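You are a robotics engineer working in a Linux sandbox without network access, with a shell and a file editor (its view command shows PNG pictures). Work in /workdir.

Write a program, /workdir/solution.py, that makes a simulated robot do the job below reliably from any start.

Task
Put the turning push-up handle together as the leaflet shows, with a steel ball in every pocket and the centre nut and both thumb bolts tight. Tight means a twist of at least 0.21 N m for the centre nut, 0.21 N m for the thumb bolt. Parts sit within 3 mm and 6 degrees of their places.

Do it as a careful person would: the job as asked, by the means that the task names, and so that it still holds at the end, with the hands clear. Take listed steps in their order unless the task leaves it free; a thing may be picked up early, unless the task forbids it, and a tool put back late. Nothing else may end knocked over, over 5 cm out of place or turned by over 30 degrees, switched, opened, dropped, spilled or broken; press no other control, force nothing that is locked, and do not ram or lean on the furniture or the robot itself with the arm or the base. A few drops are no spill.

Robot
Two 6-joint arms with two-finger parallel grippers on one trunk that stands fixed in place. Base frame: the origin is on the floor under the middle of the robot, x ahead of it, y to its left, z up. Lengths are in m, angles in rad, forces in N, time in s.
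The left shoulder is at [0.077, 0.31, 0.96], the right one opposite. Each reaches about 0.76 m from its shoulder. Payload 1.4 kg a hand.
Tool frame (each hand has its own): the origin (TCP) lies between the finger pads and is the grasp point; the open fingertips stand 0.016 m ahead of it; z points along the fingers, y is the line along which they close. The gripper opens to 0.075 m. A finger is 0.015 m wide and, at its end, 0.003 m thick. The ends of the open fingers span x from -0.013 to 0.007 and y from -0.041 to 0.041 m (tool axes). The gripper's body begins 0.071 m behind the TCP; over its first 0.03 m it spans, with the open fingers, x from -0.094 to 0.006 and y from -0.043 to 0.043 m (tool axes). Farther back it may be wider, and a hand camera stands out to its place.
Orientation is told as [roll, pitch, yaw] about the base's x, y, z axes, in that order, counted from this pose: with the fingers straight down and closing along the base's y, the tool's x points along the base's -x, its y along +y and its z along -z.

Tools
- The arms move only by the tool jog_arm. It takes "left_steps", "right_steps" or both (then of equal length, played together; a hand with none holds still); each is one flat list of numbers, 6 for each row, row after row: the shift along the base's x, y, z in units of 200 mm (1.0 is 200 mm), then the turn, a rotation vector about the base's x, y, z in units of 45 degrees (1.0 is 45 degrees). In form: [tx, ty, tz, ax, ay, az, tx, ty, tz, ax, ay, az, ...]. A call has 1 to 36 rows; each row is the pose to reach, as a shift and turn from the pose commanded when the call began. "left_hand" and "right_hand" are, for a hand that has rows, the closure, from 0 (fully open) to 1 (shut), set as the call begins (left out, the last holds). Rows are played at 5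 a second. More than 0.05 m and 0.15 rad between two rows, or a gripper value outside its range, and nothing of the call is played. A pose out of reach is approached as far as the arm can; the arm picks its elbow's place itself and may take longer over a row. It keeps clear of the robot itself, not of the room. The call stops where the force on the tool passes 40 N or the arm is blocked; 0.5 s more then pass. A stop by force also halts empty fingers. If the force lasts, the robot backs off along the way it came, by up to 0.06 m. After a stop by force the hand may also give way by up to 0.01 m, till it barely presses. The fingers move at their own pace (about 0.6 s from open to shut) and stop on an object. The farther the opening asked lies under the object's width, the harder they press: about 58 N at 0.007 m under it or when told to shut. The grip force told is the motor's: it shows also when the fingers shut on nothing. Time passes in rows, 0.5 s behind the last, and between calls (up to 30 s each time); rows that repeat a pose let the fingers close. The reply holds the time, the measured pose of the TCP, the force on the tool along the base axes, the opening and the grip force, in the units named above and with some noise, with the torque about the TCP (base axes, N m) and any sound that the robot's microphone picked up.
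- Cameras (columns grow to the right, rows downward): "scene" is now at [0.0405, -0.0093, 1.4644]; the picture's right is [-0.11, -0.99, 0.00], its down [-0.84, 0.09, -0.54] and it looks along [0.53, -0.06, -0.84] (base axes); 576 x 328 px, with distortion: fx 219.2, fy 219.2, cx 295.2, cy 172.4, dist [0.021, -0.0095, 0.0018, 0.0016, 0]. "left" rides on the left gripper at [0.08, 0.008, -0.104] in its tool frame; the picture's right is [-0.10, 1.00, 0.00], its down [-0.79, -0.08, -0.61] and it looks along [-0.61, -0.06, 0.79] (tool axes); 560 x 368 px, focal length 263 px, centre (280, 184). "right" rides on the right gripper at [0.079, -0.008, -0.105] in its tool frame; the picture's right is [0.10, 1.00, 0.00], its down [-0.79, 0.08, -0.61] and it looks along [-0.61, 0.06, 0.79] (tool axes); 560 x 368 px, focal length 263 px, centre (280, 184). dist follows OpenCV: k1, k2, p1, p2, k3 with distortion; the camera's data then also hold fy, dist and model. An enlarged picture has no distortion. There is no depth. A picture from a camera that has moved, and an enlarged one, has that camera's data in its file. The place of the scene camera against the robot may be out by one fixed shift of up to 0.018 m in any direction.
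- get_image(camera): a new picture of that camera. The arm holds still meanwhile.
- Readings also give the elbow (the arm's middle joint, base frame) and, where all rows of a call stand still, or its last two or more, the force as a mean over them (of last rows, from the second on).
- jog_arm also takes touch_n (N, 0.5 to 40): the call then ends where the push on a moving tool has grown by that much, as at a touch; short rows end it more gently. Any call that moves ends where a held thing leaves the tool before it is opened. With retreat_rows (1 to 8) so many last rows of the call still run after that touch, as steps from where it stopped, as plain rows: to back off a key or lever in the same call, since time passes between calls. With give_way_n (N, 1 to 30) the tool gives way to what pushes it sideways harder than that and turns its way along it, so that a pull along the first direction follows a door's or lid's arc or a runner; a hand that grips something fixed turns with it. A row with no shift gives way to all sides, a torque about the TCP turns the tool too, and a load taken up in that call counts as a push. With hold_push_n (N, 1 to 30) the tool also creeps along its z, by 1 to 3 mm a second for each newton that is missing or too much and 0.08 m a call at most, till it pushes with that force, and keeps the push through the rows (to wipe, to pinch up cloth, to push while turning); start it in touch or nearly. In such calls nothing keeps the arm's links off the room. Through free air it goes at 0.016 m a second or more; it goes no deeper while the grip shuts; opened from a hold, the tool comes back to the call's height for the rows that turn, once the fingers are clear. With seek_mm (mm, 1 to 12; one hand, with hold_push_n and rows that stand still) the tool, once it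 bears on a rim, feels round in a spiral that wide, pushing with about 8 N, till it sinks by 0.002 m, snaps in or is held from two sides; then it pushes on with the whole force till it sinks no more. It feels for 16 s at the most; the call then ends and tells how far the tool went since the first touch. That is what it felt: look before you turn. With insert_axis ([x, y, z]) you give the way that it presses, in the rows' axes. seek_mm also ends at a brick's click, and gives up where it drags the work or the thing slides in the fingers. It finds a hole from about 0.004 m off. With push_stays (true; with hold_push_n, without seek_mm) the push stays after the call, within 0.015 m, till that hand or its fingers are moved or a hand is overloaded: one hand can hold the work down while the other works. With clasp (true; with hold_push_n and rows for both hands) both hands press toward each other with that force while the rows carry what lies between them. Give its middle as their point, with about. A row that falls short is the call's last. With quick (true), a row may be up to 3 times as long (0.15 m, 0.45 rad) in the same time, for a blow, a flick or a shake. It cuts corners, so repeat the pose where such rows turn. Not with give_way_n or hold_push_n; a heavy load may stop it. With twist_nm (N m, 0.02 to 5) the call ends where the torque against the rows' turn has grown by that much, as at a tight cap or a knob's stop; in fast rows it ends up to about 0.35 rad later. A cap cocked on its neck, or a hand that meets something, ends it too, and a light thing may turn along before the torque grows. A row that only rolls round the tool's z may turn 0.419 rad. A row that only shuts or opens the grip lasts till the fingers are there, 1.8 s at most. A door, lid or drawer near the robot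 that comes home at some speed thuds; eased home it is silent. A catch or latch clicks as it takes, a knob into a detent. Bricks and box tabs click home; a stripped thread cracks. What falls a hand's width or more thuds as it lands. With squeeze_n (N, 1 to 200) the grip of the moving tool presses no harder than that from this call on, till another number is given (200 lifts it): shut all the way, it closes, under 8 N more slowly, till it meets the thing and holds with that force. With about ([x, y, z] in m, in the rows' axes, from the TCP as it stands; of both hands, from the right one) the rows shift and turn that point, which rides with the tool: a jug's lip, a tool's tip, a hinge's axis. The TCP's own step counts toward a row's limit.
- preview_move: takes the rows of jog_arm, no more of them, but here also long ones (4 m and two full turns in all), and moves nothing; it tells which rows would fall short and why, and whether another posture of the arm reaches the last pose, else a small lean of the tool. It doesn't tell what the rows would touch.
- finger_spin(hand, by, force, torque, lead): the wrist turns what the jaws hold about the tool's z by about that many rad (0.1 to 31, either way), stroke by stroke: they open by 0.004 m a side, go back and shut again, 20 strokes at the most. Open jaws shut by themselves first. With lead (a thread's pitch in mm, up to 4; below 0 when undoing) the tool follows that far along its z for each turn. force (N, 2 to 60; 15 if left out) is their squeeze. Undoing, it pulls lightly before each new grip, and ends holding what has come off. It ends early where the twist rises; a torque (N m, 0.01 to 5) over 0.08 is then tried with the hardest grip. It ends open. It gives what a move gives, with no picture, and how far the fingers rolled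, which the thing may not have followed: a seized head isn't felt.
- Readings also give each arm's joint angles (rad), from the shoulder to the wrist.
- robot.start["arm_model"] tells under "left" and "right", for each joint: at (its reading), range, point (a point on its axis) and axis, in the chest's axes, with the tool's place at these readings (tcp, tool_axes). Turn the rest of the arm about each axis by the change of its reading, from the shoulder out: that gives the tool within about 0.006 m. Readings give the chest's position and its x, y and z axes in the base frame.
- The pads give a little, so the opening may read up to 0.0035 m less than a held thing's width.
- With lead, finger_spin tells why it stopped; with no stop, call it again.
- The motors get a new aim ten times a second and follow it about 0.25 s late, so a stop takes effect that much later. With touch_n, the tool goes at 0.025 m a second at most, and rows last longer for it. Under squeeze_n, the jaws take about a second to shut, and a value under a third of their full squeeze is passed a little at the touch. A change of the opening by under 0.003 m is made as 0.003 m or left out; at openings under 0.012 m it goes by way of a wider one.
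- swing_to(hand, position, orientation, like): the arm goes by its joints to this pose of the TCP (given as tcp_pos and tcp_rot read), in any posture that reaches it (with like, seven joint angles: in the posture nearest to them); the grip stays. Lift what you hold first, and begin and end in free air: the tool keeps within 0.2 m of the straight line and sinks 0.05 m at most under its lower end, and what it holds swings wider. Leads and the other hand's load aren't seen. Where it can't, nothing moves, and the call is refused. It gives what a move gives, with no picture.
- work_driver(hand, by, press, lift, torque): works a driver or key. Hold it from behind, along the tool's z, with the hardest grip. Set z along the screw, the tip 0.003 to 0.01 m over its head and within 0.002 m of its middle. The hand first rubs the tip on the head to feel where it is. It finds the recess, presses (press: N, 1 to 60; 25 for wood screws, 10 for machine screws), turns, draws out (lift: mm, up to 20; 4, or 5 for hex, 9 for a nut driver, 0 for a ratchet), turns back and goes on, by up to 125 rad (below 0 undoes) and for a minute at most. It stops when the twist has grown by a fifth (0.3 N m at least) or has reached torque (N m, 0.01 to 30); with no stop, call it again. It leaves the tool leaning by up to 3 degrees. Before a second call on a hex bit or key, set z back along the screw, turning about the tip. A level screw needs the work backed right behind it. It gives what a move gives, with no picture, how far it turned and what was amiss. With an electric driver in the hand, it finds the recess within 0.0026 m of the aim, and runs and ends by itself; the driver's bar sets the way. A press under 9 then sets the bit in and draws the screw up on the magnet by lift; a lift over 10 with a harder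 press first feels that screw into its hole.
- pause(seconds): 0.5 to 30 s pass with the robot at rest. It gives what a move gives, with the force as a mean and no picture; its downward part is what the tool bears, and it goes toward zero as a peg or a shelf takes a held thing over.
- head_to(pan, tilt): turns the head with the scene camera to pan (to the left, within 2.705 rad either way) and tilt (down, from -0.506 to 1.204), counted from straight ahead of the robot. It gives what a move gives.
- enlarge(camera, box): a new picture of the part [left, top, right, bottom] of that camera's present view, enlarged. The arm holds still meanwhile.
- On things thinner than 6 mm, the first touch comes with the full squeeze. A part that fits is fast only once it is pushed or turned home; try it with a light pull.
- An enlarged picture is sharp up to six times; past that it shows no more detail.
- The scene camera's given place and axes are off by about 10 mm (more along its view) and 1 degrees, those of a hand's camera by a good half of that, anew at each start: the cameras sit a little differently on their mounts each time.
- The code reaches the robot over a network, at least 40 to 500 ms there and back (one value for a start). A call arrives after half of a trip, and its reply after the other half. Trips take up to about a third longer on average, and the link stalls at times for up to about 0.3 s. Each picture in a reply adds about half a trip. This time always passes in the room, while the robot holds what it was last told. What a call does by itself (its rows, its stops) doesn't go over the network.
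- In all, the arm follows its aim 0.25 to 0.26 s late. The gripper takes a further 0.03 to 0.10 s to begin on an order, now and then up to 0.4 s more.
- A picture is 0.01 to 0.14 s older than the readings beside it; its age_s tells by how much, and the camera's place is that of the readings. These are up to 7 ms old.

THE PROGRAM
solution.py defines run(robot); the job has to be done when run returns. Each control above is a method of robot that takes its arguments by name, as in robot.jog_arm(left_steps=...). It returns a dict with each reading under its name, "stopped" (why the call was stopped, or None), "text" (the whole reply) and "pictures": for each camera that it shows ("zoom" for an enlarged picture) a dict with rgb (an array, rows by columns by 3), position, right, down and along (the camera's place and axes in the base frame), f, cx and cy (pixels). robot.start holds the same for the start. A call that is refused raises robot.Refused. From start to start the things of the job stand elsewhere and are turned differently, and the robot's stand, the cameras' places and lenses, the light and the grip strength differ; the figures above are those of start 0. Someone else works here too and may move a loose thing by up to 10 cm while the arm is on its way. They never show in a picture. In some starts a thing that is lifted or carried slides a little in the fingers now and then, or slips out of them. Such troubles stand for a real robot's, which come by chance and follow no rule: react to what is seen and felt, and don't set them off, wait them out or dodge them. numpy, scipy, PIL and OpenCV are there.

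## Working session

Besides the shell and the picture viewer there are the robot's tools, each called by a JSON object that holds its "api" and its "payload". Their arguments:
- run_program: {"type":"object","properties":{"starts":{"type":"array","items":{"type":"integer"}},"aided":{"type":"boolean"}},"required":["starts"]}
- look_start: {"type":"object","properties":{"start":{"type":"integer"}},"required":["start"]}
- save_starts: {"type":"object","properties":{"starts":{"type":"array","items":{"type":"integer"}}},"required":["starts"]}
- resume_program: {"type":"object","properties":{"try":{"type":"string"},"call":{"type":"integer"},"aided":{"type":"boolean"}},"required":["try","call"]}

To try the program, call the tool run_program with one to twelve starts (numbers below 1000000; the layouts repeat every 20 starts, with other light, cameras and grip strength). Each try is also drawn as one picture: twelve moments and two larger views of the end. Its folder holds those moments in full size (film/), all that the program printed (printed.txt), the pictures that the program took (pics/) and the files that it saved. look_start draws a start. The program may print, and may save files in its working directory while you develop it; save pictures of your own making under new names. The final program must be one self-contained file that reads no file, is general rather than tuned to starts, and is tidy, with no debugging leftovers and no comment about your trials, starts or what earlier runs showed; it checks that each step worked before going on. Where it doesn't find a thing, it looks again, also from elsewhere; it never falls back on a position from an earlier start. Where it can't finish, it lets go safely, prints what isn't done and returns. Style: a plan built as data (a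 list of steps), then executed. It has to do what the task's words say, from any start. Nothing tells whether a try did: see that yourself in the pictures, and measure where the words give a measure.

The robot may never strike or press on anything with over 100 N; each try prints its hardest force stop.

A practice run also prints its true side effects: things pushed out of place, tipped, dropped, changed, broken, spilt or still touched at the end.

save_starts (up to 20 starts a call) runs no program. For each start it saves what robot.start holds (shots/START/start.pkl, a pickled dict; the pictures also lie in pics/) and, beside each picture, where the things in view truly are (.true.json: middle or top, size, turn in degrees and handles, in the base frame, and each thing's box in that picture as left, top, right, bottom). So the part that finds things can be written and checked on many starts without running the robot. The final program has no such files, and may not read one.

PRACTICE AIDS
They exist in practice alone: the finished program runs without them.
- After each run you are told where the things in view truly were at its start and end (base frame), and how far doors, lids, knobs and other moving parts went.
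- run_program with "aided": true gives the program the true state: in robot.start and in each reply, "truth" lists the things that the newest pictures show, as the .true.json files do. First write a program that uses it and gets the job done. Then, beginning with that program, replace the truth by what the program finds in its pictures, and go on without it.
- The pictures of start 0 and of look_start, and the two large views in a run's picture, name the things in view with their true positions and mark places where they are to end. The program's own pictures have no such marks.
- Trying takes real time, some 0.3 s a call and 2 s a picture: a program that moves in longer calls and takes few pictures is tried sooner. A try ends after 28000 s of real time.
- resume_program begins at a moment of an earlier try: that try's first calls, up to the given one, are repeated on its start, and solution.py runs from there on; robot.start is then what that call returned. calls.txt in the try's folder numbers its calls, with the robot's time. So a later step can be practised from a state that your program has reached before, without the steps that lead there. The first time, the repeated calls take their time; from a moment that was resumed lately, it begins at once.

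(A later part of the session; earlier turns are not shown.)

{"api": "run_program", "payload": {"starts": [0]}}

```text
start 0: the program ran to its end; ended at 50 s after 52 calls; force stops 0; side effects: none; picture: runs/003_start0/film.png
truly, at the start (base frame, m): handle base middle [0.496, -0.056, 0.767], turned -178.0 degrees; steel ball middle [0.523, 0.119, 0.748], turned -114.0 degrees; steel ball middle [0.511, 0.298, 0.748], turned -3.0 degrees; steel ball middle [0.358, 0.175, 0.748], turned 97.0 degrees; steel ball middle [0.592, 0.349, 0.748], turned -9.0 degrees; steel ball middle [0.381, -0.101, 0.748], turned -12.0 degrees; bronze bush middle [0.564, 0.273, 0.753], turned -140.0 degrees; turning disc middle [0.393, -0.304, 0.753], turned -101.0 degrees; grip bar middle [0.69, -0.342, 0.756], turned 179.0 degrees; upright middle [0.359, 0.226, 0.77], turned -38.0 degrees; upright middle [0.372, 0.315, 0.77], turned -49.0 degrees; centre nut middle [0.546, 0.215, 0.748], turned 9.0 degrees; thumb bolt middle [0.535, -0.245, 0.749], turned -174.0 degrees; thumb bolt middle [0.703, -0.183, 0.749], turned 167.0 degrees; pencil middle [0.42, 0.7, 0.964], turned -100.0 degrees; top accessory chest drawer middle [0.465, 0.82, 0.863], slid to 0.0 (shut 0.0, open 0.375)
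truly, at the end (base frame, m): handle base middle [0.496, -0.056, 0.767], turned -178.0 degrees; steel ball middle [0.523, 0.119, 0.748], turned -114.0 degrees; steel ball middle [0.511, 0.298, 0.748], turned -3.0 degrees; steel ball middle [0.358, 0.175, 0.748], turned 97.0 degrees; steel ball middle [0.592, 0.349, 0.748], turned -9.0 degrees; steel ball middle [0.573, 0.126, 0.748], turned -56.0 degrees; steel ball middle [0.381, -0.101, 0.748], turned -12.0 degrees; bronze bush middle [0.564, 0.273, 0.753], turned -140.0 degrees; turning disc middle [0.393, -0.304, 0.753], turned -101.0 degrees; grip bar middle [0.69, -0.342, 0.756], turned 179.0 degrees; upright middle [0.359, 0.226, 0.77], turned -38.0 degrees; upright middle [0.372, 0.315, 0.77], turned -49.0 degrees; centre nut middle [0.546, 0.215, 0.748], turned 9.0 degrees; thumb bolt middle [0.535, -0.245, 0.749], turned -174.0 degrees; thumb bolt middle [0.703, -0.183, 0.749], turned 167.0 degrees; pencil middle [0.42, 0.7, 0.964], turned -100.0 degrees
truly, parts that move: top accessory chest drawer slides from 0 (shut) to 375 (open) mm: 0 at the start, 0 to 0 on the way, 0 at the end
0.33] []
24.096068143844604
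taken dict_keys(['stopped', 'text', 'taken', 'pictures'])
24.534765005111694
2.30 times; it has an f, cx and cy of its own dict_keys(['stopped', 'text', '2.30 times; it has an f, cx and cy of its own', 'pictures']) {'position': array([ 0.3049, -0.1821,  0.9823]), 'right': array([-0.0991,  0.9951,  0.0031]), 'down': array([0.7856, 0.0763, 0.6141]), 'along': array([ 0.6108,  0.0633, -0.7892]), 'f': 605.2, 'cx': 280.0, 'cy': 193.2, 'age_s': 0.094} (368, 560, 3)
24.966923475265503
{'stopped': None, 'text': 'right hand would fall short: row 1, 2 (row 1: joint 4 at its end (1 is at the shoulder); short by 0.072 m and 0.0 rad; no clear posture reaches the last pose from here)', 'right hand would fall short': 'row 1, 2 (row 1: joint 4 at its end (1 is at the shoulder); short by 0.072 m and 0.0 rad; no clear posture reaches the last pose from here)', 'pictures': {}}
clock: 46.6
left_tcp_pos: [0.2681, 0.4514, 1.0124]
left_tcp_rot: [0.019, 0.009, 0.0]
left_ft_force: [0.0, 0.4, -0.2]
left_mean force: [0.08, 0.14, 0.22]
left_ft_torque: [0.01, 0.04, 0.01]
left_finger_gap: 0.0749
left_grip_force: 0.1
left_joint angles: [-0.529, 0.086, 0.0, 1.609, 1.443, 1.592, -0.529]
left_elbow: [0.0969, 0.3221, 1.2231]
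right_tcp_pos: [0.3836, -0.1737, 0.8781]
right_tcp_rot: [0.003, 0.0, 0.0]
right_ft_force: [-0.3, 0.5, 0.6]
right_mean force: [0.24, 0.06, 0.34]
right_ft_torque: [0.01, 0.04, 0.03]
right_finger_gap: 0.0
right_grip_force: 44.7
right_joint angles: [0.33, 0.503, 0.0, 1.602, 1.035, 1.567, 0.33]
right_elbow: [0.199, -0.252, 1.1911]
right joints allow a turn about the tool's z of: [1.745, -2.443]
chest position: [-0.0001, 0.0001, 0.9599]
chest axes: [[1.0, 0.0, 0.0], [0.0, 1.0, 0.0], [0.0, 0.0, 1.0]]
head pan, tilt: [-0.106, 1.005]
clock: 49.0
left_tcp_pos: [0.2681, 0.4514, 1.0124]
left_tcp_rot: [0.019, 0.009, 0.0]
left_ft_force: [-0.4, -0.5, -0.2]
left_ft_torque: [0.0, 0.01, 0.0]
left_finger_gap: 0.0749
left_grip_force: 0.0
left_joint angles: [-0.529, 0.086, 0.0, 1.609, 1.443, 1.592, -0.529]
left_elbow: [0.0969, 0.3221, 1.2231]
right_tcp_pos: [0.3836, -0.1737, 0.878]
right_tcp_rot: [0.003, 0.0, 0.0]
right_ft_force: [0.3, 0.2, -0.5]
right_ft_torque: [-0.01, 0.03, 0.01]
right_finger_gap: 0.0
right_grip_force: 45.0
right_joint angles: [0.33, 0.503, 0.0, 1.604, 1.035, 1.567, 0.33]
right_elbow: [0.199, -0.252, 1.1911]
chest position: [-0.0001, 0.0001, 0.9599]
chest axes: [[1.0, 0.0, 0.0], [0.0, 1.0, 0.0], [0.0, 0.0, 1.0]]
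head pan, tilt: [-0.798, 0.901]
```

```bash
cd /workdir && head -100 runs/003_start0/printed.txt | cut -c1-260; ls runs/003_start0/pics; python3 -c "
from PIL import Image
import glob
fs=sorted(glob.glob('runs/003_start0/pics/*.png'))[3:]
W=Image.new('RGB',(576*3,368*2))
for k,f in enumerate(fs[:6]): W.paste(Image.open(f),((k%3)*576,(k//3)*368))
W.save('pics/m.png')"
```

```text
/workdir/runs/003_start0 ['.link', 'solution.py', 'printed.txt', 'pics'] True 2
start 0.0 None [0.2849, -0.1738, 1.0258] [0.005, 0.0, 0.0] [0.7, 0.4, 0.2] [0.436, 0.108, 0.0, 1.529, 1.503, 1.567, 0.436] ['scene', 'right', 'left']
clock: 2.3
left_tcp_pos: [0.268, 0.4514, 1.0124]
left_tcp_rot: [0.019, 0.009, 0.0]
left_ft_force: [0.1, 0.4, -0.1]
left_ft_torque: [-0.01, -0.02, 0.05]
left_finger_gap: 0.0749
left_grip_force: 0.0
left_joint angles: [-0.529, 0.086, 0.0, 1.609, 1.443, 1.592, -0.529]
left_elbow: [0.0969, 0.3221, 1.2231]
right_tcp_pos: [0.3839, -0.1729, 0.8767]
right_tcp_rot: [0.001, 0.003, -0.002]
right_ft_force: [-0.9, 0.0, 1.0]
right_ft_torque: [-0.01, 0.09, -0.01]
right_finger_gap: 0.0749
right_grip_force: 0.0
right_joint angles: [0.332, 0.51, 0.0, 1.599, 1.037, 1.567, 0.333]
right_elbow: [0.2011, -0.2522, 1.19]
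right joints allow a turn about the tool's z of: [1.745, -2.443]
chest position: [-0.0001, 0.0001, 0.9599]
chest axes: [[1.0, 0.0, 0.0], [0.0, 1.0, 0.0], [0.0, 0.0, 1.0]]
head pan, tilt: [-0.106, 1.005]
move 2.3 None [0.3839, -0.1729, 0.8767] [0.001, 0.003, -0.002] [-0.9, 0.0, 1.0] [0.332, 0.51, 0.0, 1.599, 1.037, 1.567, 0.333] []
1.1955914497375488
clock: 4.1
left_tcp_pos: [0.268, 0.4514, 1.0124]
left_tcp_rot: [0.019, 0.009, 0.0]
left_ft_force: [0.2, 0.5, -0.4]
left_mean force: [-0.26, 0.11, -0.17]
left_ft_torque: [0.02, -0.02, 0.01]
left_finger_gap: 0.0749
left_grip_force: 0.0
left_joint angles: [-0.529, 0.086, 0.0, 1.609, 1.443, 1.592, -0.529]
left_elbow: [0.0969, 0.3221, 1.2231]
right_tcp_pos: [0.3839, -0.1731, 0.8769]
right_tcp_rot: [0.001, 0.003, -0.002]
right_ft_force: [-1.4, 0.0, 0.0]
right_mean force: [-0.89, -0.53, 0.0]
right_ft_torque: [-0.01, 0.04, -0.05]
right_finger_gap: 0.0749
right_grip_force: 0.1
right_joint angles: [0.33, 0.51, 0.0, 1.599, 1.038, 1.567, 0.333]
right_elbow: [0.2011, -0.2519, 1.1909]
chest position: [-0.0001, 0.0001, 0.9599]
chest axes: [[1.0, 0.0, 0.0], [0.0, 1.0, 0.0], [0.0, 0.0, 1.0]]
head pan, tilt: [-0.106, 1.005]
pause 4.1 None [0.3839, -0.1731, 0.8769] [0.001, 0.003, -0.002] [-1.4, 0.0, 0.0] [0.33, 0.51, 0.0, 1.599, 1.038, 1.567, 0.333] []
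0 1 5.0 None [0.3862, -0.1735, 0.8768] [0.003, 0.002, -0.002] [-1.7, -0.2, -0.3] [0.328, 0.515, 0.0, 1.59, 1.038, 1.567, 0.33] []
0 1 6.0 None [0.3883, -0.1729, 0.877] [0.004, -0.002, -0.002] [-1.5, 0.4, 0.5] [0.328, 0.518, 0.0, 1.581, 1.038, 1.567, 0.33] []
0 1 7.0 None [0.3912, -0.174, 0.8766] [0.005, -0.004, -0.002] [-1.2, 0.3, -0.2] [0.323, 0.525, 0.0, 1.573, 1.04, 1.567, 0.325] []
0 1 7.9 None [0.3934, -0.1728, 0.8761] [0.005, -0.007, -0.002] [-2.7, -0.9, -0.8] [0.323, 0.534, 0.0, 1.562, 1.038, 1.567, 0.325] []
0 1 8.9 None [0.395, -0.1729, 0.876] [0.005, -0.007, -0.002] [-4.0, -0.7, -0.1] [0.323, 0.539, 0.0, 1.553, 1.042, 1.567, 0.325] []
0 1 9.8 None [0.3965, -0.1738, 0.8763] [0.005, -0.004, -0.002] [-5.9, -1.0, -0.2] [0.319, 0.545, 0.0, 1.543, 1.049, 1.567, 0.321] []
0 1 10.8 None [0.3995, -0.1723, 0.8759] [0.005, -0.007, -0.002] [-3.3, -1.0, -0.5] [0.319, 0.555, 0.0, 1.529, 1.049, 1.567, 0.321] []
0 -1 11.7 None [0.3994, -0.1725, 0.8762] [0.005, -0.009, -0.002] [4.4, 1.7, -0.2] [0.319, 0.553, 0.0, 1.531, 1.049, 1.567, 0.321] []
0 -1 12.7 None [0.3952, -0.1729, 0.8734] [0.002, 0.003, 0.0] [1.9, 0.7, 0.7] [0.321, 0.553, 0.0, 1.545, 1.047, 1.567, 0.323] []
0 -1 13.7 None [0.3935, -0.1729, 0.8736] [0.002, 0.005, 0.0] [2.1, 0.9, -0.4] [0.325, 0.548, 0.0, 1.552, 1.047, 1.567, 0.323] []
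0 -1 14.6 None [0.3908, -0.1739, 0.874] [0.0, 0.009, 0.0] [2.2, 0.1, -0.1] [0.323, 0.539, 0.0, 1.564, 1.047, 1.567, 0.323] []
0 -1 15.6 None [0.3884, -0.1737, 0.8732] [0.0, 0.009, 0.002] [2.6, 0.7, -0.1] [0.326, 0.534, 0.0, 1.576, 1.042, 1.567, 0.325] []
0 -1 16.5 None [0.3866, -0.1743, 0.8734] [0.0, 0.01, 0.002] [1.0, 0.7, 0.8] [0.326, 0.527, 0.0, 1.585, 1.038, 1.567, 0.325] []
0 -1 17.5 None [0.3843, -0.1748, 0.8741] [0.0, 0.009, 0.002] [1.9, 0.5, -0.9] [0.326, 0.515, 0.0, 1.6, 1.033, 1.567, 0.325] []
1 1 18.4 None [0.3837, -0.1737, 0.8739] [0.0, 0.009, 0.002] [0.2, -0.7, -1.5] [0.33, 0.517, 0.0, 1.6, 1.035, 1.567, 0.328] []
1 1 19.4 None [0.3834, -0.1717, 0.8741] [0.0, 0.009, 0.002] [-3.6, -2.0, -0.9] [0.335, 0.517, 0.0, 1.597, 1.035, 1.567, 0.333] []
1 1 20.4 None [0.3832, -0.1695, 0.8745] [0.002, 0.007, 0.002] [-1.4, -1.3, -0.9] [0.34, 0.517, 0.0, 1.597, 1.035, 1.567, 0.339] []
1 1 21.3 None [0.384, -0.1678, 0.8752] [0.002, 0.004, 0.002] [-0.9, -0.6, -0.4] [0.344, 0.517, 0.0, 1.593, 1.033, 1.567, 0.342] []
1 1 22.3 None [0.3854, -0.1651, 0.8771] [0.005, -0.003, 0.002] [-1.6, -0.3, -0.6] [0.349, 0.517, 0.0, 1.585, 1.035, 1.567, 0.347] []
1 1 23.2 None [0.3848, -0.1618, 0.877] [0.005, -0.005, 0.002] [1.1, 0.6, -0.2] [0.356, 0.517, 0.0, 1.583, 1.035, 1.567, 0.356] []
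1 1 24.2 None [0.3854, -0.16, 0.8768] [0.005, -0.005, 0.002] [-1.8, -0.9, -0.8] [0.361, 0.522, 0.0, 1.576, 1.037, 1.567, 0.36] []
1 -1 25.1 None [0.3859, -0.161, 0.8768] [0.005, -0.005, 0.0] [-2.0, -1.0, -0.8] [0.358, 0.522, 0.0, 1.576, 1.037, 1.567, 0.358] []
1 -1 26.1 None [0.3856, -0.1619, 0.8763] [0.005, -0.003, -0.002] [-1.5, -0.9, -0.1] [0.356, 0.522, 0.0, 1.578, 1.037, 1.567, 0.358] []
1 -1 27.1 None [0.3859, -0.1633, 0.8762] [0.005, -0.003, -0.002] [0.5, 0.6, -0.1] [0.353, 0.522, 0.0, 1.58, 1.037, 1.567, 0.354] []
1 -1 28.0 None [0.3857, -0.1674, 0.8755] [0.003, 0.002, -0.002] [4.2, 1.1, -0.2] [0.344, 0.522, 0.0, 1.585, 1.037, 1.567, 0.346] []
1 -1 29.0 None [0.3853, -0.1683, 0.8751] [0.002, 0.003, -0.002] [1.3, 0.7, 0.2] [0.34, 0.522, 0.0, 1.587, 1.037, 1.567, 0.344] []
1 -1 29.9 None [0.3853, -0.1714, 0.8741] [0.001, 0.005, -0.002] [1.5, 0.6, 0.3] [0.333, 0.522, 0.0, 1.592, 1.033, 1.567, 0.335] []
1 -1 30.9 None [0.3845, -0.1728, 0.8734] [0.0, 0.009, -0.002] [-0.8, 0.4, 0.4] [0.332, 0.52, 0.0, 1.595, 1.033, 1.567, 0.333] []
2 1 31.8 None [0.3844, -0.1731, 0.8757] [0.002, 0.004, -0.002] [4.3, 2.5, -0.5] [0.33, 0.511, 0.0, 1.599, 1.033, 1.567, 0.332] []
2 1 32.8 None [0.3841, -0.1731, 0.8759] [0.002, 0.005, -0.002] [0.3, 0.3, -1.6] [0.33, 0.511, 0.0, 1.599, 1.037, 1.567, 0.332] []
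2 1 33.7 None [0.3834, -0.1726, 0.8774] [0.002, 0.007, 0.0] [2.4, -0.4, -2.3] [0.332, 0.511, 0.0, 1.593, 1.044, 1.567, 0.332] []
2 1 34.7 None [0.3844, -0.1741, 0.8787] [0.002, 0.007, -0.002] [0.6, 0.2, -1.2] [0.328, 0.51, 0.0, 1.588, 1.049, 1.567, 0.33] []
2 1 35.6 None [0.3851, -0.174, 0.8806] [0.002, 0.007, -0.002] [-0.8, -0.1, -0.5] [0.328, 0.51, 0.0, 1.581, 1.056, 1.567, 0.33] []
2 1 36.7 None [0.3856, -0.173, 0.8837] [0.002, 0.007, -0.002] [-1.3, -0.1, -1.8] [0.33, 0.51, 0.0, 1.569, 1.07, 1.567, 0.33] []
2 1 37.6 None [0.3854, -0.1737, 0.8863] [0.002, 0.005, -0.002] [-0.7, 0.6, -0.5] [0.328, 0.504, 0.0, 1.567, 1.073, 1.567, 0.33] []
2 -1 38.6 None [0.3844, -0.174, 0.8855] [0.002, 0.005, -0.002] [1.9, 0.1, 0.6] [0.328, 0.501, 0.0, 1.574, 1.07, 1.567, 0.33] []
2 -1 39.5 None [0.3834, -0.1741, 0.8842] [0.0, 0.007, 0.0] [1.1, 0.2, -0.3] [0.328, 0.501, 0.0, 1.58, 1.068, 1.567, 0.33] []
2 -1 40.5 None [0.384, -0.1736, 0.8839] [0.002, 0.005, 0.0] [-3.5, -1.5, -0.5] [0.328, 0.503, 0.0, 1.58, 1.065, 1.567, 0.33] []
2 -1 41.4 None [0.384, -0.1734, 0.8825] [0.002, 0.004, 0.0] [0.2, -0.2, 0.5] [0.33, 0.503, 0.0, 1.585, 1.056, 1.567, 0.33] []
2 -1 42.4 None [0.3837, -0.1734, 0.881] [0.002, 0.004, 0.0] [-1.1, 0.4, 0.1] [0.33, 0.503, 0.0, 1.592, 1.051, 1.567, 0.33] []
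2 -1 43.3 None [0.3843, -0.1735, 0.8805] [0.003, 0.0, 0.0] [0.7, 0.9, 0.8] [0.33, 0.503, 0.0, 1.593, 1.047, 1.567, 0.33] []
2 -1 44.3 None [0.384, -0.1736, 0.8783] [0.003, 0.0, 0.0] [0.8, 0.1, 0.8] [0.33, 0.503, 0.0, 1.602, 1.035, 1.567, 0.33] []
24.096068143844604
taken dict_keys(['stopped', 'text', 'taken', 'pictures'])
24.534765005111694
2.30 times; it has an f, cx and cy of its own dict_keys(['stopped', 'text', '2.30 times; it has an f, cx and cy of its own', 'pictures']) {'position': array([ 0.3049, -0.1821,  0.9823]), 'right': array([-0.0991,  0.9951,  0.0031]), 'down': array([0.7856, 0.076
24.966923475265503
{'stopped': None, 'text': 'right hand would fall short: row 1, 2 (row 1: joint 4 at its end (1 is at the shoulder); short by 0.072 m and 0.0 rad; no clear posture reaches the last pose from here)', 'right hand would fall short': 'row 1, 2 (row 1: joint 4 at it
clock: 46.6
left_tcp_pos: [0.2681, 0.4514, 1.0124]
left_tcp_rot: [0.019, 0.009, 0.0]
left_ft_force: [0.0, 0.4, -0.2]
000_left.json
000_left.png
000_right.json
000_right.png
000_scene.json
000_scene.png
052_right.json
052_right.png
053_zoom.json
053_zoom.png
057_right.json
057_right.png
058_zoom.json
058_zoom.png
060_scene.json
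060_scene.png
```

View /workdir/pics/m.png

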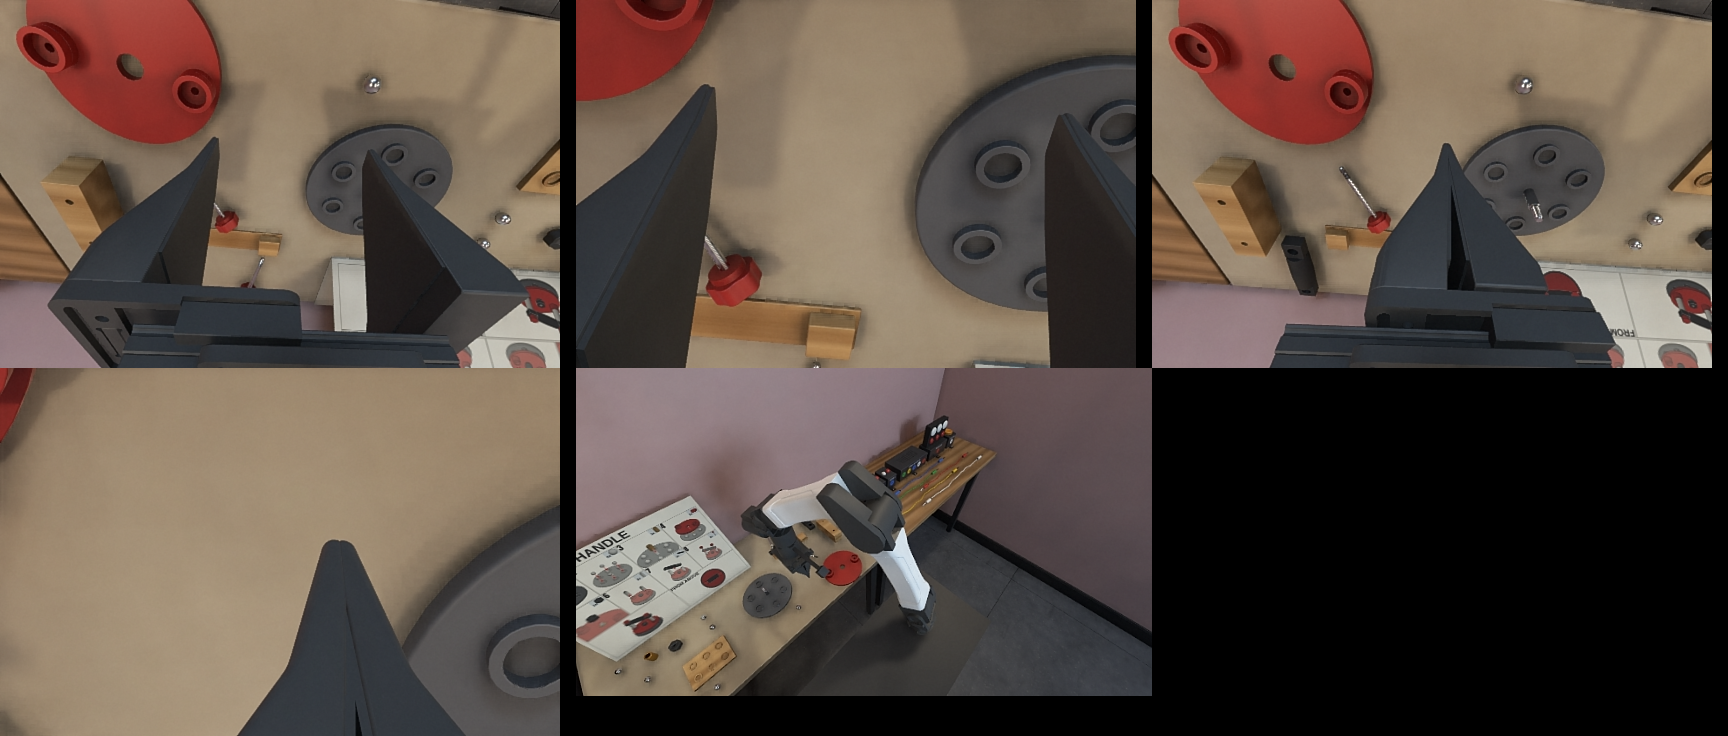

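```bash
cd /workdir && cat > dev/kin0.py <<'EOF'
import pickle, numpy as np
from scipy.spatial.transform import Rotation as Rot
np.set_printoptions(precision=4,suppress=True,linewidth=160)
for s in (0,1,2,3,7):
    d=pickle.load(open(f'shots/{s}/start.pkl','rb'))
    for h in ('left','right'):
        m=d['arm_model'][h]; q=np.array(m['at']); P=np.array(m['point']); A=np.array(m['axis'])
        T=np.eye(4); T[:3,:3]=np.array(m['tool_axes']).T; T[:3,3]=m['tcp']
        z=np.array([0,0,0,np.pi/2,np.pi/2,np.pi/2,0])
        M=np.eye(4); out=[]
        for j in (0,1,3,4,5,6):
            out.append(np.r_[M[:3,:3]@P[j]+M[:3,3], M[:3,:3]@A[j]])
            R=Rot.from_rotvec(A[j]/np.linalg.norm(A[j])*(z[j]-q[j])).as_matrix(); E=np.eye(4); E[:3,:3]=R; E[:3,3]=P[j]-R@P[j]; M=M@E
        if s<2: print(s,h);print(np.array(out)); print((M@T)[:3])
        p=d['pictures'][h]; C=np.eye(4); C[:3,:3]=np.c_[p['right'],p['down'],p['along']]; C[:3,3]=p['position']
        Tt=np.eye(4); Tt[:3,:3]=Rot.from_euler('xyz',d[h+'_tcp_rot']).as_matrix()@np.diag([-1,1,-1]); Tt[:3,3]=d[h+'_tcp_pos']
        X=np.linalg.inv(Tt)@C
        print(s,h,X[:3].T.ravel(),p['f'],p['cx'],p['cy'],[k for k in p],p['rgb'].shape)
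    p=d['pictures']['scene']; print({k:v for k,v in p.items() if k!='rgb'})
EOF
python3 dev/kin0.py
```

```text
0 left
[[ 0.06    0.3    -0.0409  0.      0.     -1.    ]
 [ 0.08    0.3     0.     -0.      1.      0.    ]
 [ 0.08    0.3     0.264  -0.      1.      0.    ]
 [ 0.325   0.3     0.324  -0.      1.      0.    ]
 [ 0.3645  0.3     0.25    1.      0.      0.    ]
 [ 0.325   0.3     0.2147 -0.      0.0001  1.    ]]
[[-1.     -0.0001  0.      0.281 ]
 [-0.0001  1.     -0.0001  0.3   ]
 [-0.     -0.0001 -1.      0.0837]]
0 left [-0.0948  0.9955  0.0002 -0.7858 -0.0747 -0.6139 -0.6111 -0.0583  0.7894  0.0809  0.0077 -0.1043] 263.1 280.0 184.0 ['position', 'right', 'down', 'along', 'f', 'cx', 'cy', 'age_s', 'rgb'] (368, 560, 3)
0 right
[[ 0.06   -0.3    -0.0409  0.      0.      1.    ]
 [ 0.08   -0.3    -0.      0.      1.0001  0.    ]
 [ 0.08   -0.3     0.2641  0.      1.0001  0.    ]
 [ 0.3249 -0.3     0.324   0.      1.0001  0.    ]
 [ 0.3644 -0.3     0.25   -1.0001  0.      0.0001]
 [ 0.3249 -0.3     0.2147 -0.     -0.     -1.    ]]
[[-1.      0.0001 -0.      0.2809]
 [ 0.      1.     -0.     -0.3   ]
 [ 0.     -0.     -1.      0.0837]]
0 right [ 0.0996  0.995   0.0009 -0.7862  0.0792 -0.6129 -0.6099  0.0604  0.7901  0.0788 -0.0079 -0.1042] 263.1 280.0 184.0 ['position', 'right', 'down', 'along', 'f', 'cx', 'cy', 'age_s', 'rgb'] (368, 560, 3)
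{'position': array([ 0.0405, -0.0093,  1.4644]), 'right': array([-0.1067, -0.9943,  0.    ]), 'down': array([-0.8395,  0.0901, -0.5358]), 'along': array([ 0.5327, -0.0572, -0.8444]), 'f': 219.2, 'cx': 295.2, 'cy': 172.4, 'fy': 219.2, 'dist': array([ 0.021 , -0.0095,  0.0018,  0.0016,  0.    ]), 'model': 'radial', 'age_s': 0.114}
1 left
[[ 0.06    0.3    -0.0409  0.      0.     -1.    ]
 [ 0.08    0.2999  0.     -0.      1.      0.    ]
 [ 0.08    0.3     0.264  -0.      1.     -0.    ]
 [ 0.3251  0.3     0.324  -0.      1.     -0.    ]
 [ 0.3645  0.3     0.25    1.0001  0.     -0.0001]
 [ 0.325   0.3     0.2147  0.0002 -0.      1.    ]]
[[-1.     -0.0001 -0.0002  0.281 ]
 [-0.0001  1.      0.      0.3   ]
 [ 0.0002  0.     -1.      0.0837]]
1 left [-0.0967  0.9953 -0.0006 -0.7872 -0.0768 -0.612  -0.6091 -0.0587  0.7909  0.0793  0.006  -0.1051] 263.1 280.0 184.0 ['position', 'right', 'down', 'along', 'f', 'cx', 'cy', 'age_s', 'rgb'] (368, 560, 3)
1 right
[[ 0.06   -0.3    -0.0409  0.      0.      1.    ]
 [ 0.08   -0.3     0.      0.0001  1.      0.    ]
 [ 0.08   -0.2999  0.264   0.0001  1.      0.    ]
 [ 0.325  -0.3     0.324   0.0001  1.      0.    ]
 [ 0.3645 -0.3     0.25   -1.      0.0001 -0.    ]
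 [ 0.3251 -0.3     0.2147  0.     -0.     -1.    ]]
[[-1.      0.0001  0.      0.281 ]
 [ 0.0001  1.     -0.     -0.3001]
 [-0.     -0.     -1.      0.0836]]
1 right [ 0.097   0.9952  0.0001 -0.7881  0.077  -0.6108 -0.6079  0.0592  0.7918  0.0789 -0.0071 -0.104 ] 263.1 280.0 184.0 ['position', 'right', 'down', 'along', 'f', 'cx', 'cy', 'age_s', 'rgb'] (368, 560, 3)
{'position': array([ 0.0357, -0.0107,  1.4602]), 'right': array([-0.1309, -0.9914,  0.    ]), 'down': array([-0.8629,  0.1139, -0.4923]), 'along': array([ 0.4881, -0.0644, -0.8704]), 'f': 233.7, 'cx': 295.2, 'cy': 172.4, 'fy': 233.7, 'dist': array([ 0.021 , -0.0095,  0.0018,  0.0016,  0.    ]), 'model': 'radial', 'age_s': 0.043}
2 left [-0.0972  0.9953  0.0001 -0.7863 -0.0768 -0.613  -0.6102 -0.0597  0.7901  0.0789  0.0063 -0.1051] 263.1 280.0 184.0 ['position', 'right', 'down', 'along', 'f', 'cx', 'cy', 'age_s', 'rgb'] (368, 560, 3)
2 right [ 0.0974  0.9952  0.     -0.7864  0.0769 -0.613  -0.61    0.0596  0.7901  0.0792 -0.0074 -0.1042] 263.1 280.0 184.0 ['position', 'right', 'down', 'along', 'f', 'cx', 'cy', 'age_s', 'rgb'] (368, 560, 3)
{'position': array([ 0.0402, -0.0016,  1.4637]), 'right': array([-0.0184, -0.9998,  0.    ]), 'down': array([-0.849 ,  0.0156, -0.5282]), 'along': array([ 0.5281, -0.0097, -0.8491]), 'f': 242.1, 'cx': 295.2, 'cy': 172.4, 'fy': 242.2, 'dist': array([ 0.021 , -0.0095,  0.0018,  0.0016,  0.    ]), 'model': 'radial', 'age_s': 0.107}
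3 left [-0.0999  0.9949 -0.0006 -0.7865 -0.0793 -0.6125 -0.6094 -0.0607  0.7905  0.0804  0.0068 -0.1048] 263.1 280.0 184.0 ['position', 'right', 'down', 'along', 'f', 'cx', 'cy', 'age_s', 'rgb'] (368, 560, 3)
3 right [ 0.0949  0.9955  0.0014 -0.7867  0.0759 -0.6127 -0.6101  0.0571  0.7903  0.0791 -0.0076 -0.104 ] 263.1 280.0 184.0 ['position', 'right', 'down', 'along', 'f', 'cx', 'cy', 'age_s', 'rgb'] (368, 560, 3)
{'position': array([0.0267, 0.0252, 1.4558]), 'right': array([ 0.3279, -0.9447,  0.    ]), 'down': array([-0.8466, -0.2939, -0.4437]), 'along': array([ 0.4191,  0.1455, -0.8962]), 'f': 240.1, 'cx': 295.2, 'cy': 172.4, 'fy': 240.1, 'dist': array([ 0.021 , -0.0095,  0.0018,  0.0016,  0.    ]), 'model': 'radial', 'age_s': 0.042}
7 left [-0.0978  0.9952 -0.0023 -0.7872 -0.0787 -0.6117 -0.609  -0.058   0.7911  0.0798  0.0066 -0.1047] 263.1 280.0 184.0 ['position', 'right', 'down', 'along', 'f', 'cx', 'cy', 'age_s', 'rgb'] (368, 560, 3)
7 right [ 0.0976  0.9952 -0.002  -0.7875  0.076  -0.6115 -0.6084  0.0614  0.7912  0.0786 -0.0076 -0.1043] 263.1 280.0 184.0 ['position', 'right', 'down', 'along', 'f', 'cx', 'cy', 'age_s', 'rgb'] (368, 560, 3)
{'position': array([0.0291, 0.0184, 1.456 ]), 'right': array([ 0.2382, -0.9712,  0.    ]), 'down': array([-0.869 , -0.2131, -0.4465]), 'along': array([ 0.4336,  0.1063, -0.8948]), 'f': 275.1, 'cx': 295.2, 'cy': 172.4, 'fy': 275.2, 'dist': array([ 0.021 , -0.0095,  0.0018,  0.0016,  0.    ]), 'model': 'radial', 'age_s': 0.124}
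```

```bash
cd /workdir && cat > dev/base0.py <<'EOF'
"""Early experiment helpers."""
import numpy as np, pickle, time
from scipy.spatial.transform import Rotation as Rot
np.set_printoptions(precision=4,suppress=True,linewidth=170)
DOWN=np.diag([-1.,1,-1])
def rot(v): return Rot.from_rotvec(v).as_matrix()
def rotvec(R): return Rot.from_matrix(R).as_rotvec()
def rx(a): c,s=np.cos(a),np.sin(a); return np.array([[1,0,0],[0,c,-s],[0,s,c]])
def ry(a): c,s=np.cos(a),np.sin(a); return np.array([[c,0,s],[0,1,0],[-s,0,c]])
def rz(a): c,s=np.cos(a),np.sin(a); return np.array([[c,-s,0],[s,c,0],[0,0,1]])
def pose(R,p):
    T=np.eye(4); T[:3,:3]=R; T[:3,3]=p; return T
inv=np.linalg.inv
SIDE={'left':1,'right':-1}
LO=np.array([-2.5,-1.53589,0.03491-np.pi/2,-1.53589-np.pi/2,-1.53589,-2.05949]); HI=np.array([2.5,2.05949,3.05433-np.pi/2,1.53589-np.pi/2,1.53589,2.05949])
def fk(h,q):
    R=rz(q[0]); p=np.array([0.06,0.3*SIDE[h],0.96])+R@[0.02,0,0]
    R=R@ry(q[1]); p=p+R@[0,0,0.264]
    R=R@ry(q[2]); p=p+R@[0.245,0,0.06]
    R=R@ry(q[3]); p=p+R@[0,0,-0.074]
    R=R@rx(q[4])@rz(q[5]); p=p+R@[-0.044,0,-0.1663]
    return pose(R@DOWN,p)
def ik(h,T):
    R=T[:3,:3]@DOWN; w=T[:3,3]-R@[-0.044,0,-0.1663]-[0.06,0.3*SIDE[h],0.96]
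    a=np.arctan2(w[1],w[0]); M=rz(-a)@R
    b=np.arcsin(np.clip(-M[1,2],-1,1)); p3=np.arctan2(M[0,2],M[2,2]); c=np.arctan2(M[1,0],M[1,1])
    x=np.hypot(w[0],w[1])-0.02+0.074*np.sin(p3); z=w[2]+0.074*np.cos(p3)
    L1,L2=0.264,np.hypot(0.245,0.06); d=np.hypot(x,z)
    ce=(d*d-L1*L1-L2*L2)/(2*L1*L2)
    if abs(ce)>1: return None
    e=np.arccos(ce); p1=np.arctan2(x,z)-np.arctan2(L2*np.sin(e),L1+L2*np.cos(e))
    q3=e-np.arctan2(0.245,0.06)
    return np.array([a,p1,q3,p3-p1-q3,b,c])
def ok(q,m=0.05): return q is not None and (q>LO+m).all() and (q<HI-m).all()
def joints(h,r):
    j=r[h+'_joint angles']; s=SIDE[h]
    return np.array([-s*j[0],j[1],j[3]-np.pi/2,j[4]-np.pi/2,s*(j[5]-np.pi/2),s*j[6]])
def tcp(h,r): return pose(Rot.from_euler('xyz',r[h+'_tcp_rot']).as_matrix()@DOWN,r[h+'_tcp_pos'])
def tool(yaw=0,pitch=0,roll=0): return rz(np.radians(yaw))@ry(np.radians(pitch))@rx(np.radians(roll))@DOWN
class Bot:
    def __init__(s,robot):
        s.robot=robot; s.r=robot.start; s.log=[]; s.n=0
        s.cmd={h:tcp(h,s.r) for h in SIDE}
    def call(s,name,**k):
        r=getattr(s.robot,name)(**k); s.n+=1
        if 'clock' in r: s.r=r
        e={a:b for a,b in r.items() if a!='pictures'}
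        e['pictures']={c:{a:b for a,b in p.items() if a!='rgb'} for c,p in r.get('pictures',{}).items()}
        s.log.append(dict(n=s.n,name=name,args=k,reply=e,cmd={h:v.copy() for h,v in s.cmd.items()},last={a:b for a,b in s.r.items() if a not in('pictures','truth','text')}))
        return r
    def save(s): pickle.dump(s.log,open('log.pkl','wb'))
    def play(s,h,Ts,**k):
        for i in range(0,len(Ts),36):
            C=s.cmd[h]; rows=[]
            for T in Ts[i:i+36]:
                rows+=list((T[:3,3]-C[:3,3])/0.2)+list(rotvec(T[:3,:3]@C[:3,:3].T)/(np.pi/4))
            s.cmd[h]=T.copy()
            r=s.call('jog_arm',**{h+'_steps':[float(x) for x in rows]},**k)
            if r['stopped']: print('STOP',r['stopped']); s.cmd[h]=tcp(h,r); break
        return r
    def line(s,h,T,step=0.03,hold=0,**k):
        C=s.cmd[h]; d=T[:3,3]-C[:3,3]; w=rotvec(T[:3,:3]@C[:3,:3].T)
        n=int(max(1,np.ceil(np.linalg.norm(d)/step),np.ceil(np.linalg.norm(w)/0.13)))
        return s.play(h,[pose(rot(w*t)@C[:3,:3],C[:3,3]+d*t) for t in np.arange(1,n+1)/n]+[T]*hold,**k)
    def joint(s,h,T,hold=0,**k):
        q0=ik(h,s.cmd[h]); q1=ik(h,T); n=1
        while True:
            Ts=[fk(h,q0+(q1-q0)*t) for t in np.arange(n+1)/n]
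            if all(np.linalg.norm(a[:3,3]-b[:3,3])<0.04 and np.linalg.norm(rotvec(a[:3,:3]@b[:3,:3].T))<0.14 for a,b in zip(Ts,Ts[1:])): break
            n+=1
        return s.play(h,Ts[1:]+[T]*hold,**k)
    def grip(s,h,gap,**k): return s.play(h,[s.cmd[h]]*3,**{h+'_hand':float(np.clip(1-gap/0.075,0,1))},**k)
    def zoom(s,cam,uv,z):
        W,H=(576,328) if cam=='scene' else (560,368)
        w,hh=W/z,H/z; l=np.clip(uv[0]-w/2,0,W-w); t=np.clip(uv[1]-hh/2,0,H-hh)
        return s.call('enlarge',camera=cam,box=[float(l),float(t),float(l+w),float(t+hh)])['pictures']['zoom']
    def pic(s,cam): return s.call('get_image',camera=cam)['pictures'][cam]
def proj(p,X):
    d=np.asarray(X)-p['position']; z=d@p['along']
    return np.stack([p['cx']+p['f']*(d@p['right'])/z,p['cy']+p['f']*(d@p['down'])/z],-1)
EOF
cat > dev/t0.py <<'EOF'
from base0 import *
for s in range(3):
    d=pickle.load(open(f'/workdir/shots/{s}/start.pkl','rb'))
    for h in SIDE:
        q=joints(h,d); T=tcp(h,d); print(q, ik(h,T)-q, fk(h,q)[:3,3]-T[:3,3])
EOF
cd dev && python3 t0.py; cd ..
cat > solution.py <<'EOF'
import sys; sys.path.insert(0,'/workdir/dev')
from base0 import *
def run(robot):
    b=Bot(robot); rng=np.random.default_rng(1)
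    T={t['name']:np.array(t['centre']) for t in robot.start['truth']}
    base=T['handle base']-[0,0,0.015]
    park={h:pose(tool(40*SIDE[h]*0),[0.25,0.40*SIDE[h],1.0]) for h in SIDE}
    for h in SIDE: b.joint(h,park[h])
    p=b.pic('scene'); b.zoom('scene',proj(p,base),6); b.zoom('scene',proj(p,base),2.2)
    for h in SIDE:
        n=0
        while n<30:
            R=tool(rng.uniform(-130,130),0,0); R=rot(np.r_[rng.uniform(-.5,.5,2),0])@R
            view=R@[-0.45,0,0.89]
            if view[2]>-0.6: continue
            dist=rng.uniform(0.22,0.34); cam=base-view*dist+np.r_[rng.uniform(-.03,.03,2),0]
            X=pose(R,cam-R@[0.08,0,-0.105]); q=ik(h,X)
            if not ok(q,0.1) or q[2]<-1.1 or X[2,3]<0.84 or X[0,3]>0.5 or X[0,3]<0.25 or abs(q[4])>0.7: continue
            if (X@[-0.1,0,-0.08,1])[0]>0.56 or cam[0]>0.54: continue
            up=b.cmd[h].copy()
            q0=ik(h,up); 
            if min(fk(h,q0+(q-q0)*t)[2,3] for t in np.linspace(0,1,10))<0.835: continue
            n+=1; b.joint(h,X,hold=1); p=b.pic(h); b.zoom(h,proj(p,base),dist*263/0.2/100*0.62)
        b.joint(h,park[h])
    b.save()
EOF
```

```text
[ 0.531   0.086   0.0382 -0.1278  0.0212 -0.529 ] [-0.0023  0.0013 -0.0017  0.0021 -0.0003  0.0002] [-0.0003  0.0006 -0.0001]
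[ 0.436   0.108  -0.0418 -0.0678  0.0038 -0.436 ] [ 0.0003 -0.0014  0.0017 -0.0008  0.0007 -0.0003] [ 0.0003 -0.0001  0.    ]
[-0.56    0.307  -0.0958 -0.2148 -0.0048  0.559 ] [-0.0007  0.0013 -0.0003  0.0006 -0.0022 -0.0022] [0.0004 0.0004 0.0002]
[ 0.527   0.255  -0.1358 -0.1188  0.0048 -0.524 ] [-0.0004 -0.0007  0.0018 -0.0014  0.001   0.0004] [ 0.0001 -0.      0.0002]
[-0.276   0.227   0.0892 -0.3208  0.0072  0.276 ] [-0.0001  0.0015 -0.0012 -0.0011 -0.0005  0.0001] [-0.0005  0.0003  0.0002]
[-0.403   0.105   0.0222 -0.1328 -0.0092  0.4   ] [-0.0012  0.0002  0.0014  0.0002 -0.      0.0012] [0.0004 0.0002 0.0003]
```

{"api": "run_program", "payload": {"starts": [0,1,10], "aided": true}}

```text
start 0: the program ran to its end; ended at 240 s after 187 calls; force stops 0; side effects: none; picture: runs/004_start0/film.png
truly, at the start (base frame, m): handle base middle [0.496, -0.056, 0.767], turned -178.0 degrees; steel ball middle [0.523, 0.119, 0.748], turned -114.0 degrees; steel ball middle [0.511, 0.298, 0.748], turned -3.0 degrees; steel ball middle [0.358, 0.175, 0.748], turned 97.0 degrees; steel ball middle [0.592, 0.349, 0.748], turned -9.0 degrees; steel ball middle [0.381, -0.101, 0.748], turned -12.0 degrees; bronze bush middle [0.564, 0.273, 0.753], turned -140.0 degrees; turning disc middle [0.393, -0.304, 0.753], turned -101.0 degrees; grip bar middle [0.69, -0.342, 0.756], turned 179.0 degrees; upright middle [0.359, 0.226, 0.77], turned -38.0 degrees; upright middle [0.372, 0.315, 0.77], turned -49.0 degrees; centre nut middle [0.546, 0.215, 0.748], turned 9.0 degrees; thumb bolt middle [0.535, -0.245, 0.749], turned -174.0 degrees; thumb bolt middle [0.703, -0.183, 0.749], turned 167.0 degrees; pencil middle [0.42, 0.7, 0.964], turned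 -100.0 degrees; top accessory chest drawer middle [0.465, 0.82, 0.863], slid to 0.0 (shut 0.0, open 0.375)
truly, at the end (base frame, m): handle base middle [0.496, -0.056, 0.767], turned -178.0 degrees; steel ball middle [0.523, 0.119, 0.748], turned -114.0 degrees; steel ball middle [0.573, 0.126, 0.748], turned -56.0 degrees; steel ball middle [0.381, -0.101, 0.748], turned -12.0 degrees; bronze bush middle [0.564, 0.273, 0.753], turned -140.0 degrees; turning disc middle [0.393, -0.304, 0.753], turned -101.0 degrees; grip bar middle [0.69, -0.342, 0.756], turned 179.0 degrees; upright middle [0.359, 0.226, 0.77], turned -38.0 degrees; upright middle [0.372, 0.315, 0.77], turned -49.0 degrees; centre nut middle [0.546, 0.215, 0.748], turned 9.0 degrees; thumb bolt middle [0.535, -0.245, 0.749], turned -174.0 degrees; thumb bolt middle [0.703, -0.183, 0.749], turned 167.0 degrees; pencil middle [0.42, 0.7, 0.964], turned -100.0 degrees; yellow plug middle [0.405, -0.611, 0.747], turned 1.0 degrees; green plug middle [0.477, -0.641, 0.747], turned 1.0 degrees
truly, parts that move: top accessory chest drawer slides from 0 (shut) to 375 (open) mm: 0 at the start, 0 to 0 on the way, 0 at the end

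start 1: the program ran to its end; ended at 224 s after 187 calls; force stops 0; side effects: none; picture: runs/004_start1/film.png
truly, at the start (base frame, m): handle base middle [0.473, 0.017, 0.767], turned -85.0 degrees; steel ball middle [0.305, 0.221, 0.748], turned -96.0 degrees; steel ball middle [0.416, 0.362, 0.748], turned -96.0 degrees; steel ball middle [0.324, -0.125, 0.748], turned -92.0 degrees; steel ball middle [0.285, 0.082, 0.748], turned -141.0 degrees; steel ball middle [0.469, 0.196, 0.748], turned -98.0 degrees; steel ball middle [0.308, -0.002, 0.748], turned -70.0 degrees; bronze bush middle [0.506, 0.313, 0.753], turned -170.0 degrees; turning disc middle [0.606, -0.437, 0.753], turned 5.0 degrees; grip bar middle [0.651, -0.186, 0.756], turned -104.0 degrees; upright middle [0.515, 0.17, 0.77], turned -40.0 degrees; upright middle [0.346, 0.136, 0.77], turned 135.0 degrees; centre nut middle [0.369, 0.366, 0.748], turned -40.0 degrees; thumb bolt middle [0.464, -0.237, 0.749], turned -33.0 degrees; thumb bolt middle [0.41, -0.312, 0.749], turned -93.0 degrees; leaflet middle [0.659, 0.158, 0.882], turned -90.0 degrees
truly, at the end (base frame, m): handle base middle [0.423, 0.067, 0.767], turned -86.0 degrees; steel ball middle [0.324, -0.125, 0.748], turned -92.0 degrees; steel ball middle [0.285, 0.082, 0.748], turned -141.0 degrees; steel ball middle [0.469, 0.196, 0.748], turned -98.0 degrees; steel ball middle [0.308, -0.002, 0.748], turned -70.0 degrees; bronze bush middle [0.506, 0.313, 0.753], turned -170.0 degrees; turning disc middle [0.606, -0.437, 0.753], turned 5.0 degrees; grip bar middle [0.651, -0.186, 0.756], turned -104.0 degrees; upright middle [0.515, 0.17, 0.77], turned -40.0 degrees; upright middle [0.346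, 0.136, 0.77], turned 135.0 degrees; centre nut middle [0.369, 0.366, 0.748], turned -40.0 degrees; thumb bolt middle [0.464, -0.237, 0.749], turned -33.0 degrees; thumb bolt middle [0.41, -0.312, 0.749], turned -93.0 degrees; yellow plug middle [0.355, -0.561, 0.747], turned 1.0 degrees; green plug middle [0.427, -0.591, 0.747], turned 1.0 degrees; pencil middle [0.37, 0.75, 0.964], turned -100.0 degrees

start 10: the program ran to its end; ended at 231 s after 187 calls; force stops 0; side effects: none; picture: runs/004_start10/film.png
truly, at the start (base frame, m): handle base middle [0.48, -0.025, 0.767], turned -90.0 degrees; steel ball middle [0.29, 0.172, 0.748], turned 173.0 degrees; steel ball middle [0.336, 0.04, 0.748], turned 17.0 degrees; steel ball middle [0.391, 0.312, 0.748], turned 170.0 degrees; steel ball middle [0.477, 0.204, 0.748], turned -116.0 degrees; steel ball middle [0.346, 0.172, 0.756], turned -14.0 degrees; steel ball middle [0.305, -0.012, 0.748], turned 50.0 degrees; bronze bush middle [0.494, 0.101, 0.753], turned -49.0 degrees; turning disc middle [0.377, -0.262, 0.753], turned 4.0 degrees; grip bar middle [0.653, -0.262, 0.756], turned 82.0 degrees; upright middle [0.344, 0.285, 0.77], turned -175.0 degrees; upright middle [0.48, 0.252, 0.77], turned 96.0 degrees; centre nut middle [0.332, -0.107, 0.748], turned 3.0 degrees; thumb bolt middle [0.607, -0.155, 0.749], turned 20.0 degrees; thumb bolt middle [0.552, -0.341, 0.749], turned -86.0 degrees; leaflet middle [0.654, 0.115, 0.882], turned -90.0 degrees
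truly, at the end (base frame, m): handle base middle [0.48, -0.025, 0.767], turned -90.0 degrees; steel ball middle [0.29, 0.172, 0.748], turned 173.0 degrees; steel ball middle [0.336, 0.04, 0.748], turned 17.0 degrees; steel ball middle [0.391, 0.312, 0.748], turned 170.0 degrees; steel ball middle [0.346, 0.172, 0.756], turned -14.0 degrees; steel ball middle [0.305, -0.012, 0.748], turned 50.0 degrees; bronze bush middle [0.494, 0.101, 0.753], turned -49.0 degrees; turning disc middle [0.377, -0.262, 0.753], turned 4.0 degrees; grip bar middle [0.653, -0.262, 0.756], turned 82.0 degrees; upright middle [0.344, 0.285, 0.77], turned -175.0 degrees; upright middle [0.48, 0.252, 0.77], turned 96.0 degrees; centre nut middle [0.332, -0.107, 0.748], turned 3.0 degrees; thumb bolt middle [0.607, -0.155, 0.749], turned 20.0 degrees; thumb bolt middle [0.552, -0.341, 0.749], turned -86.0 degrees; pencil middle [0.37, 0.7, 0.964], turned -100.0 degrees; yellow plug middle [0.355, -0.611, 0.747], turned 1.0 degrees
```

```bash
cd /workdir; ls -la --time-style=full-iso runs/*/log.pkl runs/*/solution.py
```

```text
-rw-r--r-- 1 agent agent    473 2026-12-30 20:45:18.677175804 +0000 runs/002_start0/solution.py
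-rw-r--r-- 1 agent agent   1630 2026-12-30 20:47:30.776184831 +0000 runs/003_start0/solution.py
-rw-r--r-- 1 agent agent 725001 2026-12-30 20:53:02.752854888 +0000 runs/004_start0/log.pkl
-rw-r--r-- 1 agent agent   1259 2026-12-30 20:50:17.642600253 +0000 runs/004_start0/solution.py
-rw-r--r-- 1 agent agent 740820 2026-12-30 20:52:56.616855169 +0000 runs/004_start1/log.pkl
-rw-r--r-- 1 agent agent   1259 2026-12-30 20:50:17.281220688 +0000 runs/004_start1/solution.py
-rw-r--r-- 1 agent agent 753755 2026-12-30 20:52:58.876855066 +0000 runs/004_start10/log.pkl
-rw-r--r-- 1 agent agent   1259 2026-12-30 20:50:17.451087522 +0000 runs/004_start10/solution.py
```

```bash
cd /workdir; cat runs/004_start1/printed.txt; python3 - <<'EOF'
import pickle,numpy as np
L=pickle.load(open('runs/004_start1/log.pkl','rb'))
last=None
for e in L:
    for t in e['reply'].get('truth',[]):
        if t['name']=='handle base' and t['centre']!=last:
            last=t['centre']; print(e['n'],e['name'],last,e['last']['clock'],e['last']['left_tcp_pos'],e['last']['right_tcp_pos'],e['last']['left_ft_force'])
EOF
cat > dev/mont.py <<'EOF'
import sys,glob
from PIL import Image, ImageDraw
def mont(fs,out='/workdir/pics/m.png',cols=3,scale=1):
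    ims=[Image.open(f).convert('RGB') for f in fs]; w=max(i.width for i in ims); h=max(i.height for i in ims)
    W=Image.new('RGB',(w*cols,h*((len(ims)+cols-1)//cols)))
    for k,(f,i) in enumerate(zip(fs,ims)):
        ImageDraw.Draw(i).text((3,3),f.split('/')[-1],fill=(255,255,0)); W.paste(i,((k%cols)*w,(k//cols)*h))
    if scale!=1: W=W.resize((int(W.width*scale),int(W.height*scale)),Image.LANCZOS)
    W.save(out)
if __name__=='__main__':
    d=sys.argv[1]; fs=[]
    for a in sys.argv[2:]: fs+=sorted(glob.glob(f'/workdir/runs/{d}/pics/{int(a):03d}_*.png'))
    mont(fs,cols=min(3,len(fs)))
EOF
python3 dev/mont.py 004_start0 4 5 8 11 14 17 20 23 22
```

```text
1 jog_arm [0.473, 0.017, 0.767] 2.4 [0.2515, 0.4016, 1.0009] [0.3067, -0.1298, 1.0055] [2.3, -0.6, 0.7]
15 jog_arm [0.433, 0.057, 0.767] 17.1 [0.4872, 0.0518, 0.849] [0.2475, -0.4009, 0.9981] [-0.6, -0.5, 0.9]
16 get_image [0.429, 0.061, 0.767] 17.1 [0.4872, 0.0518, 0.849] [0.2475, -0.4009, 0.9981] [-0.6, -0.5, 0.9]
17 enlarge [0.423, 0.067, 0.767] 17.1 [0.4872, 0.0518, 0.849] [0.2475, -0.4009, 0.9981] [-0.6, -0.5, 0.9]
```

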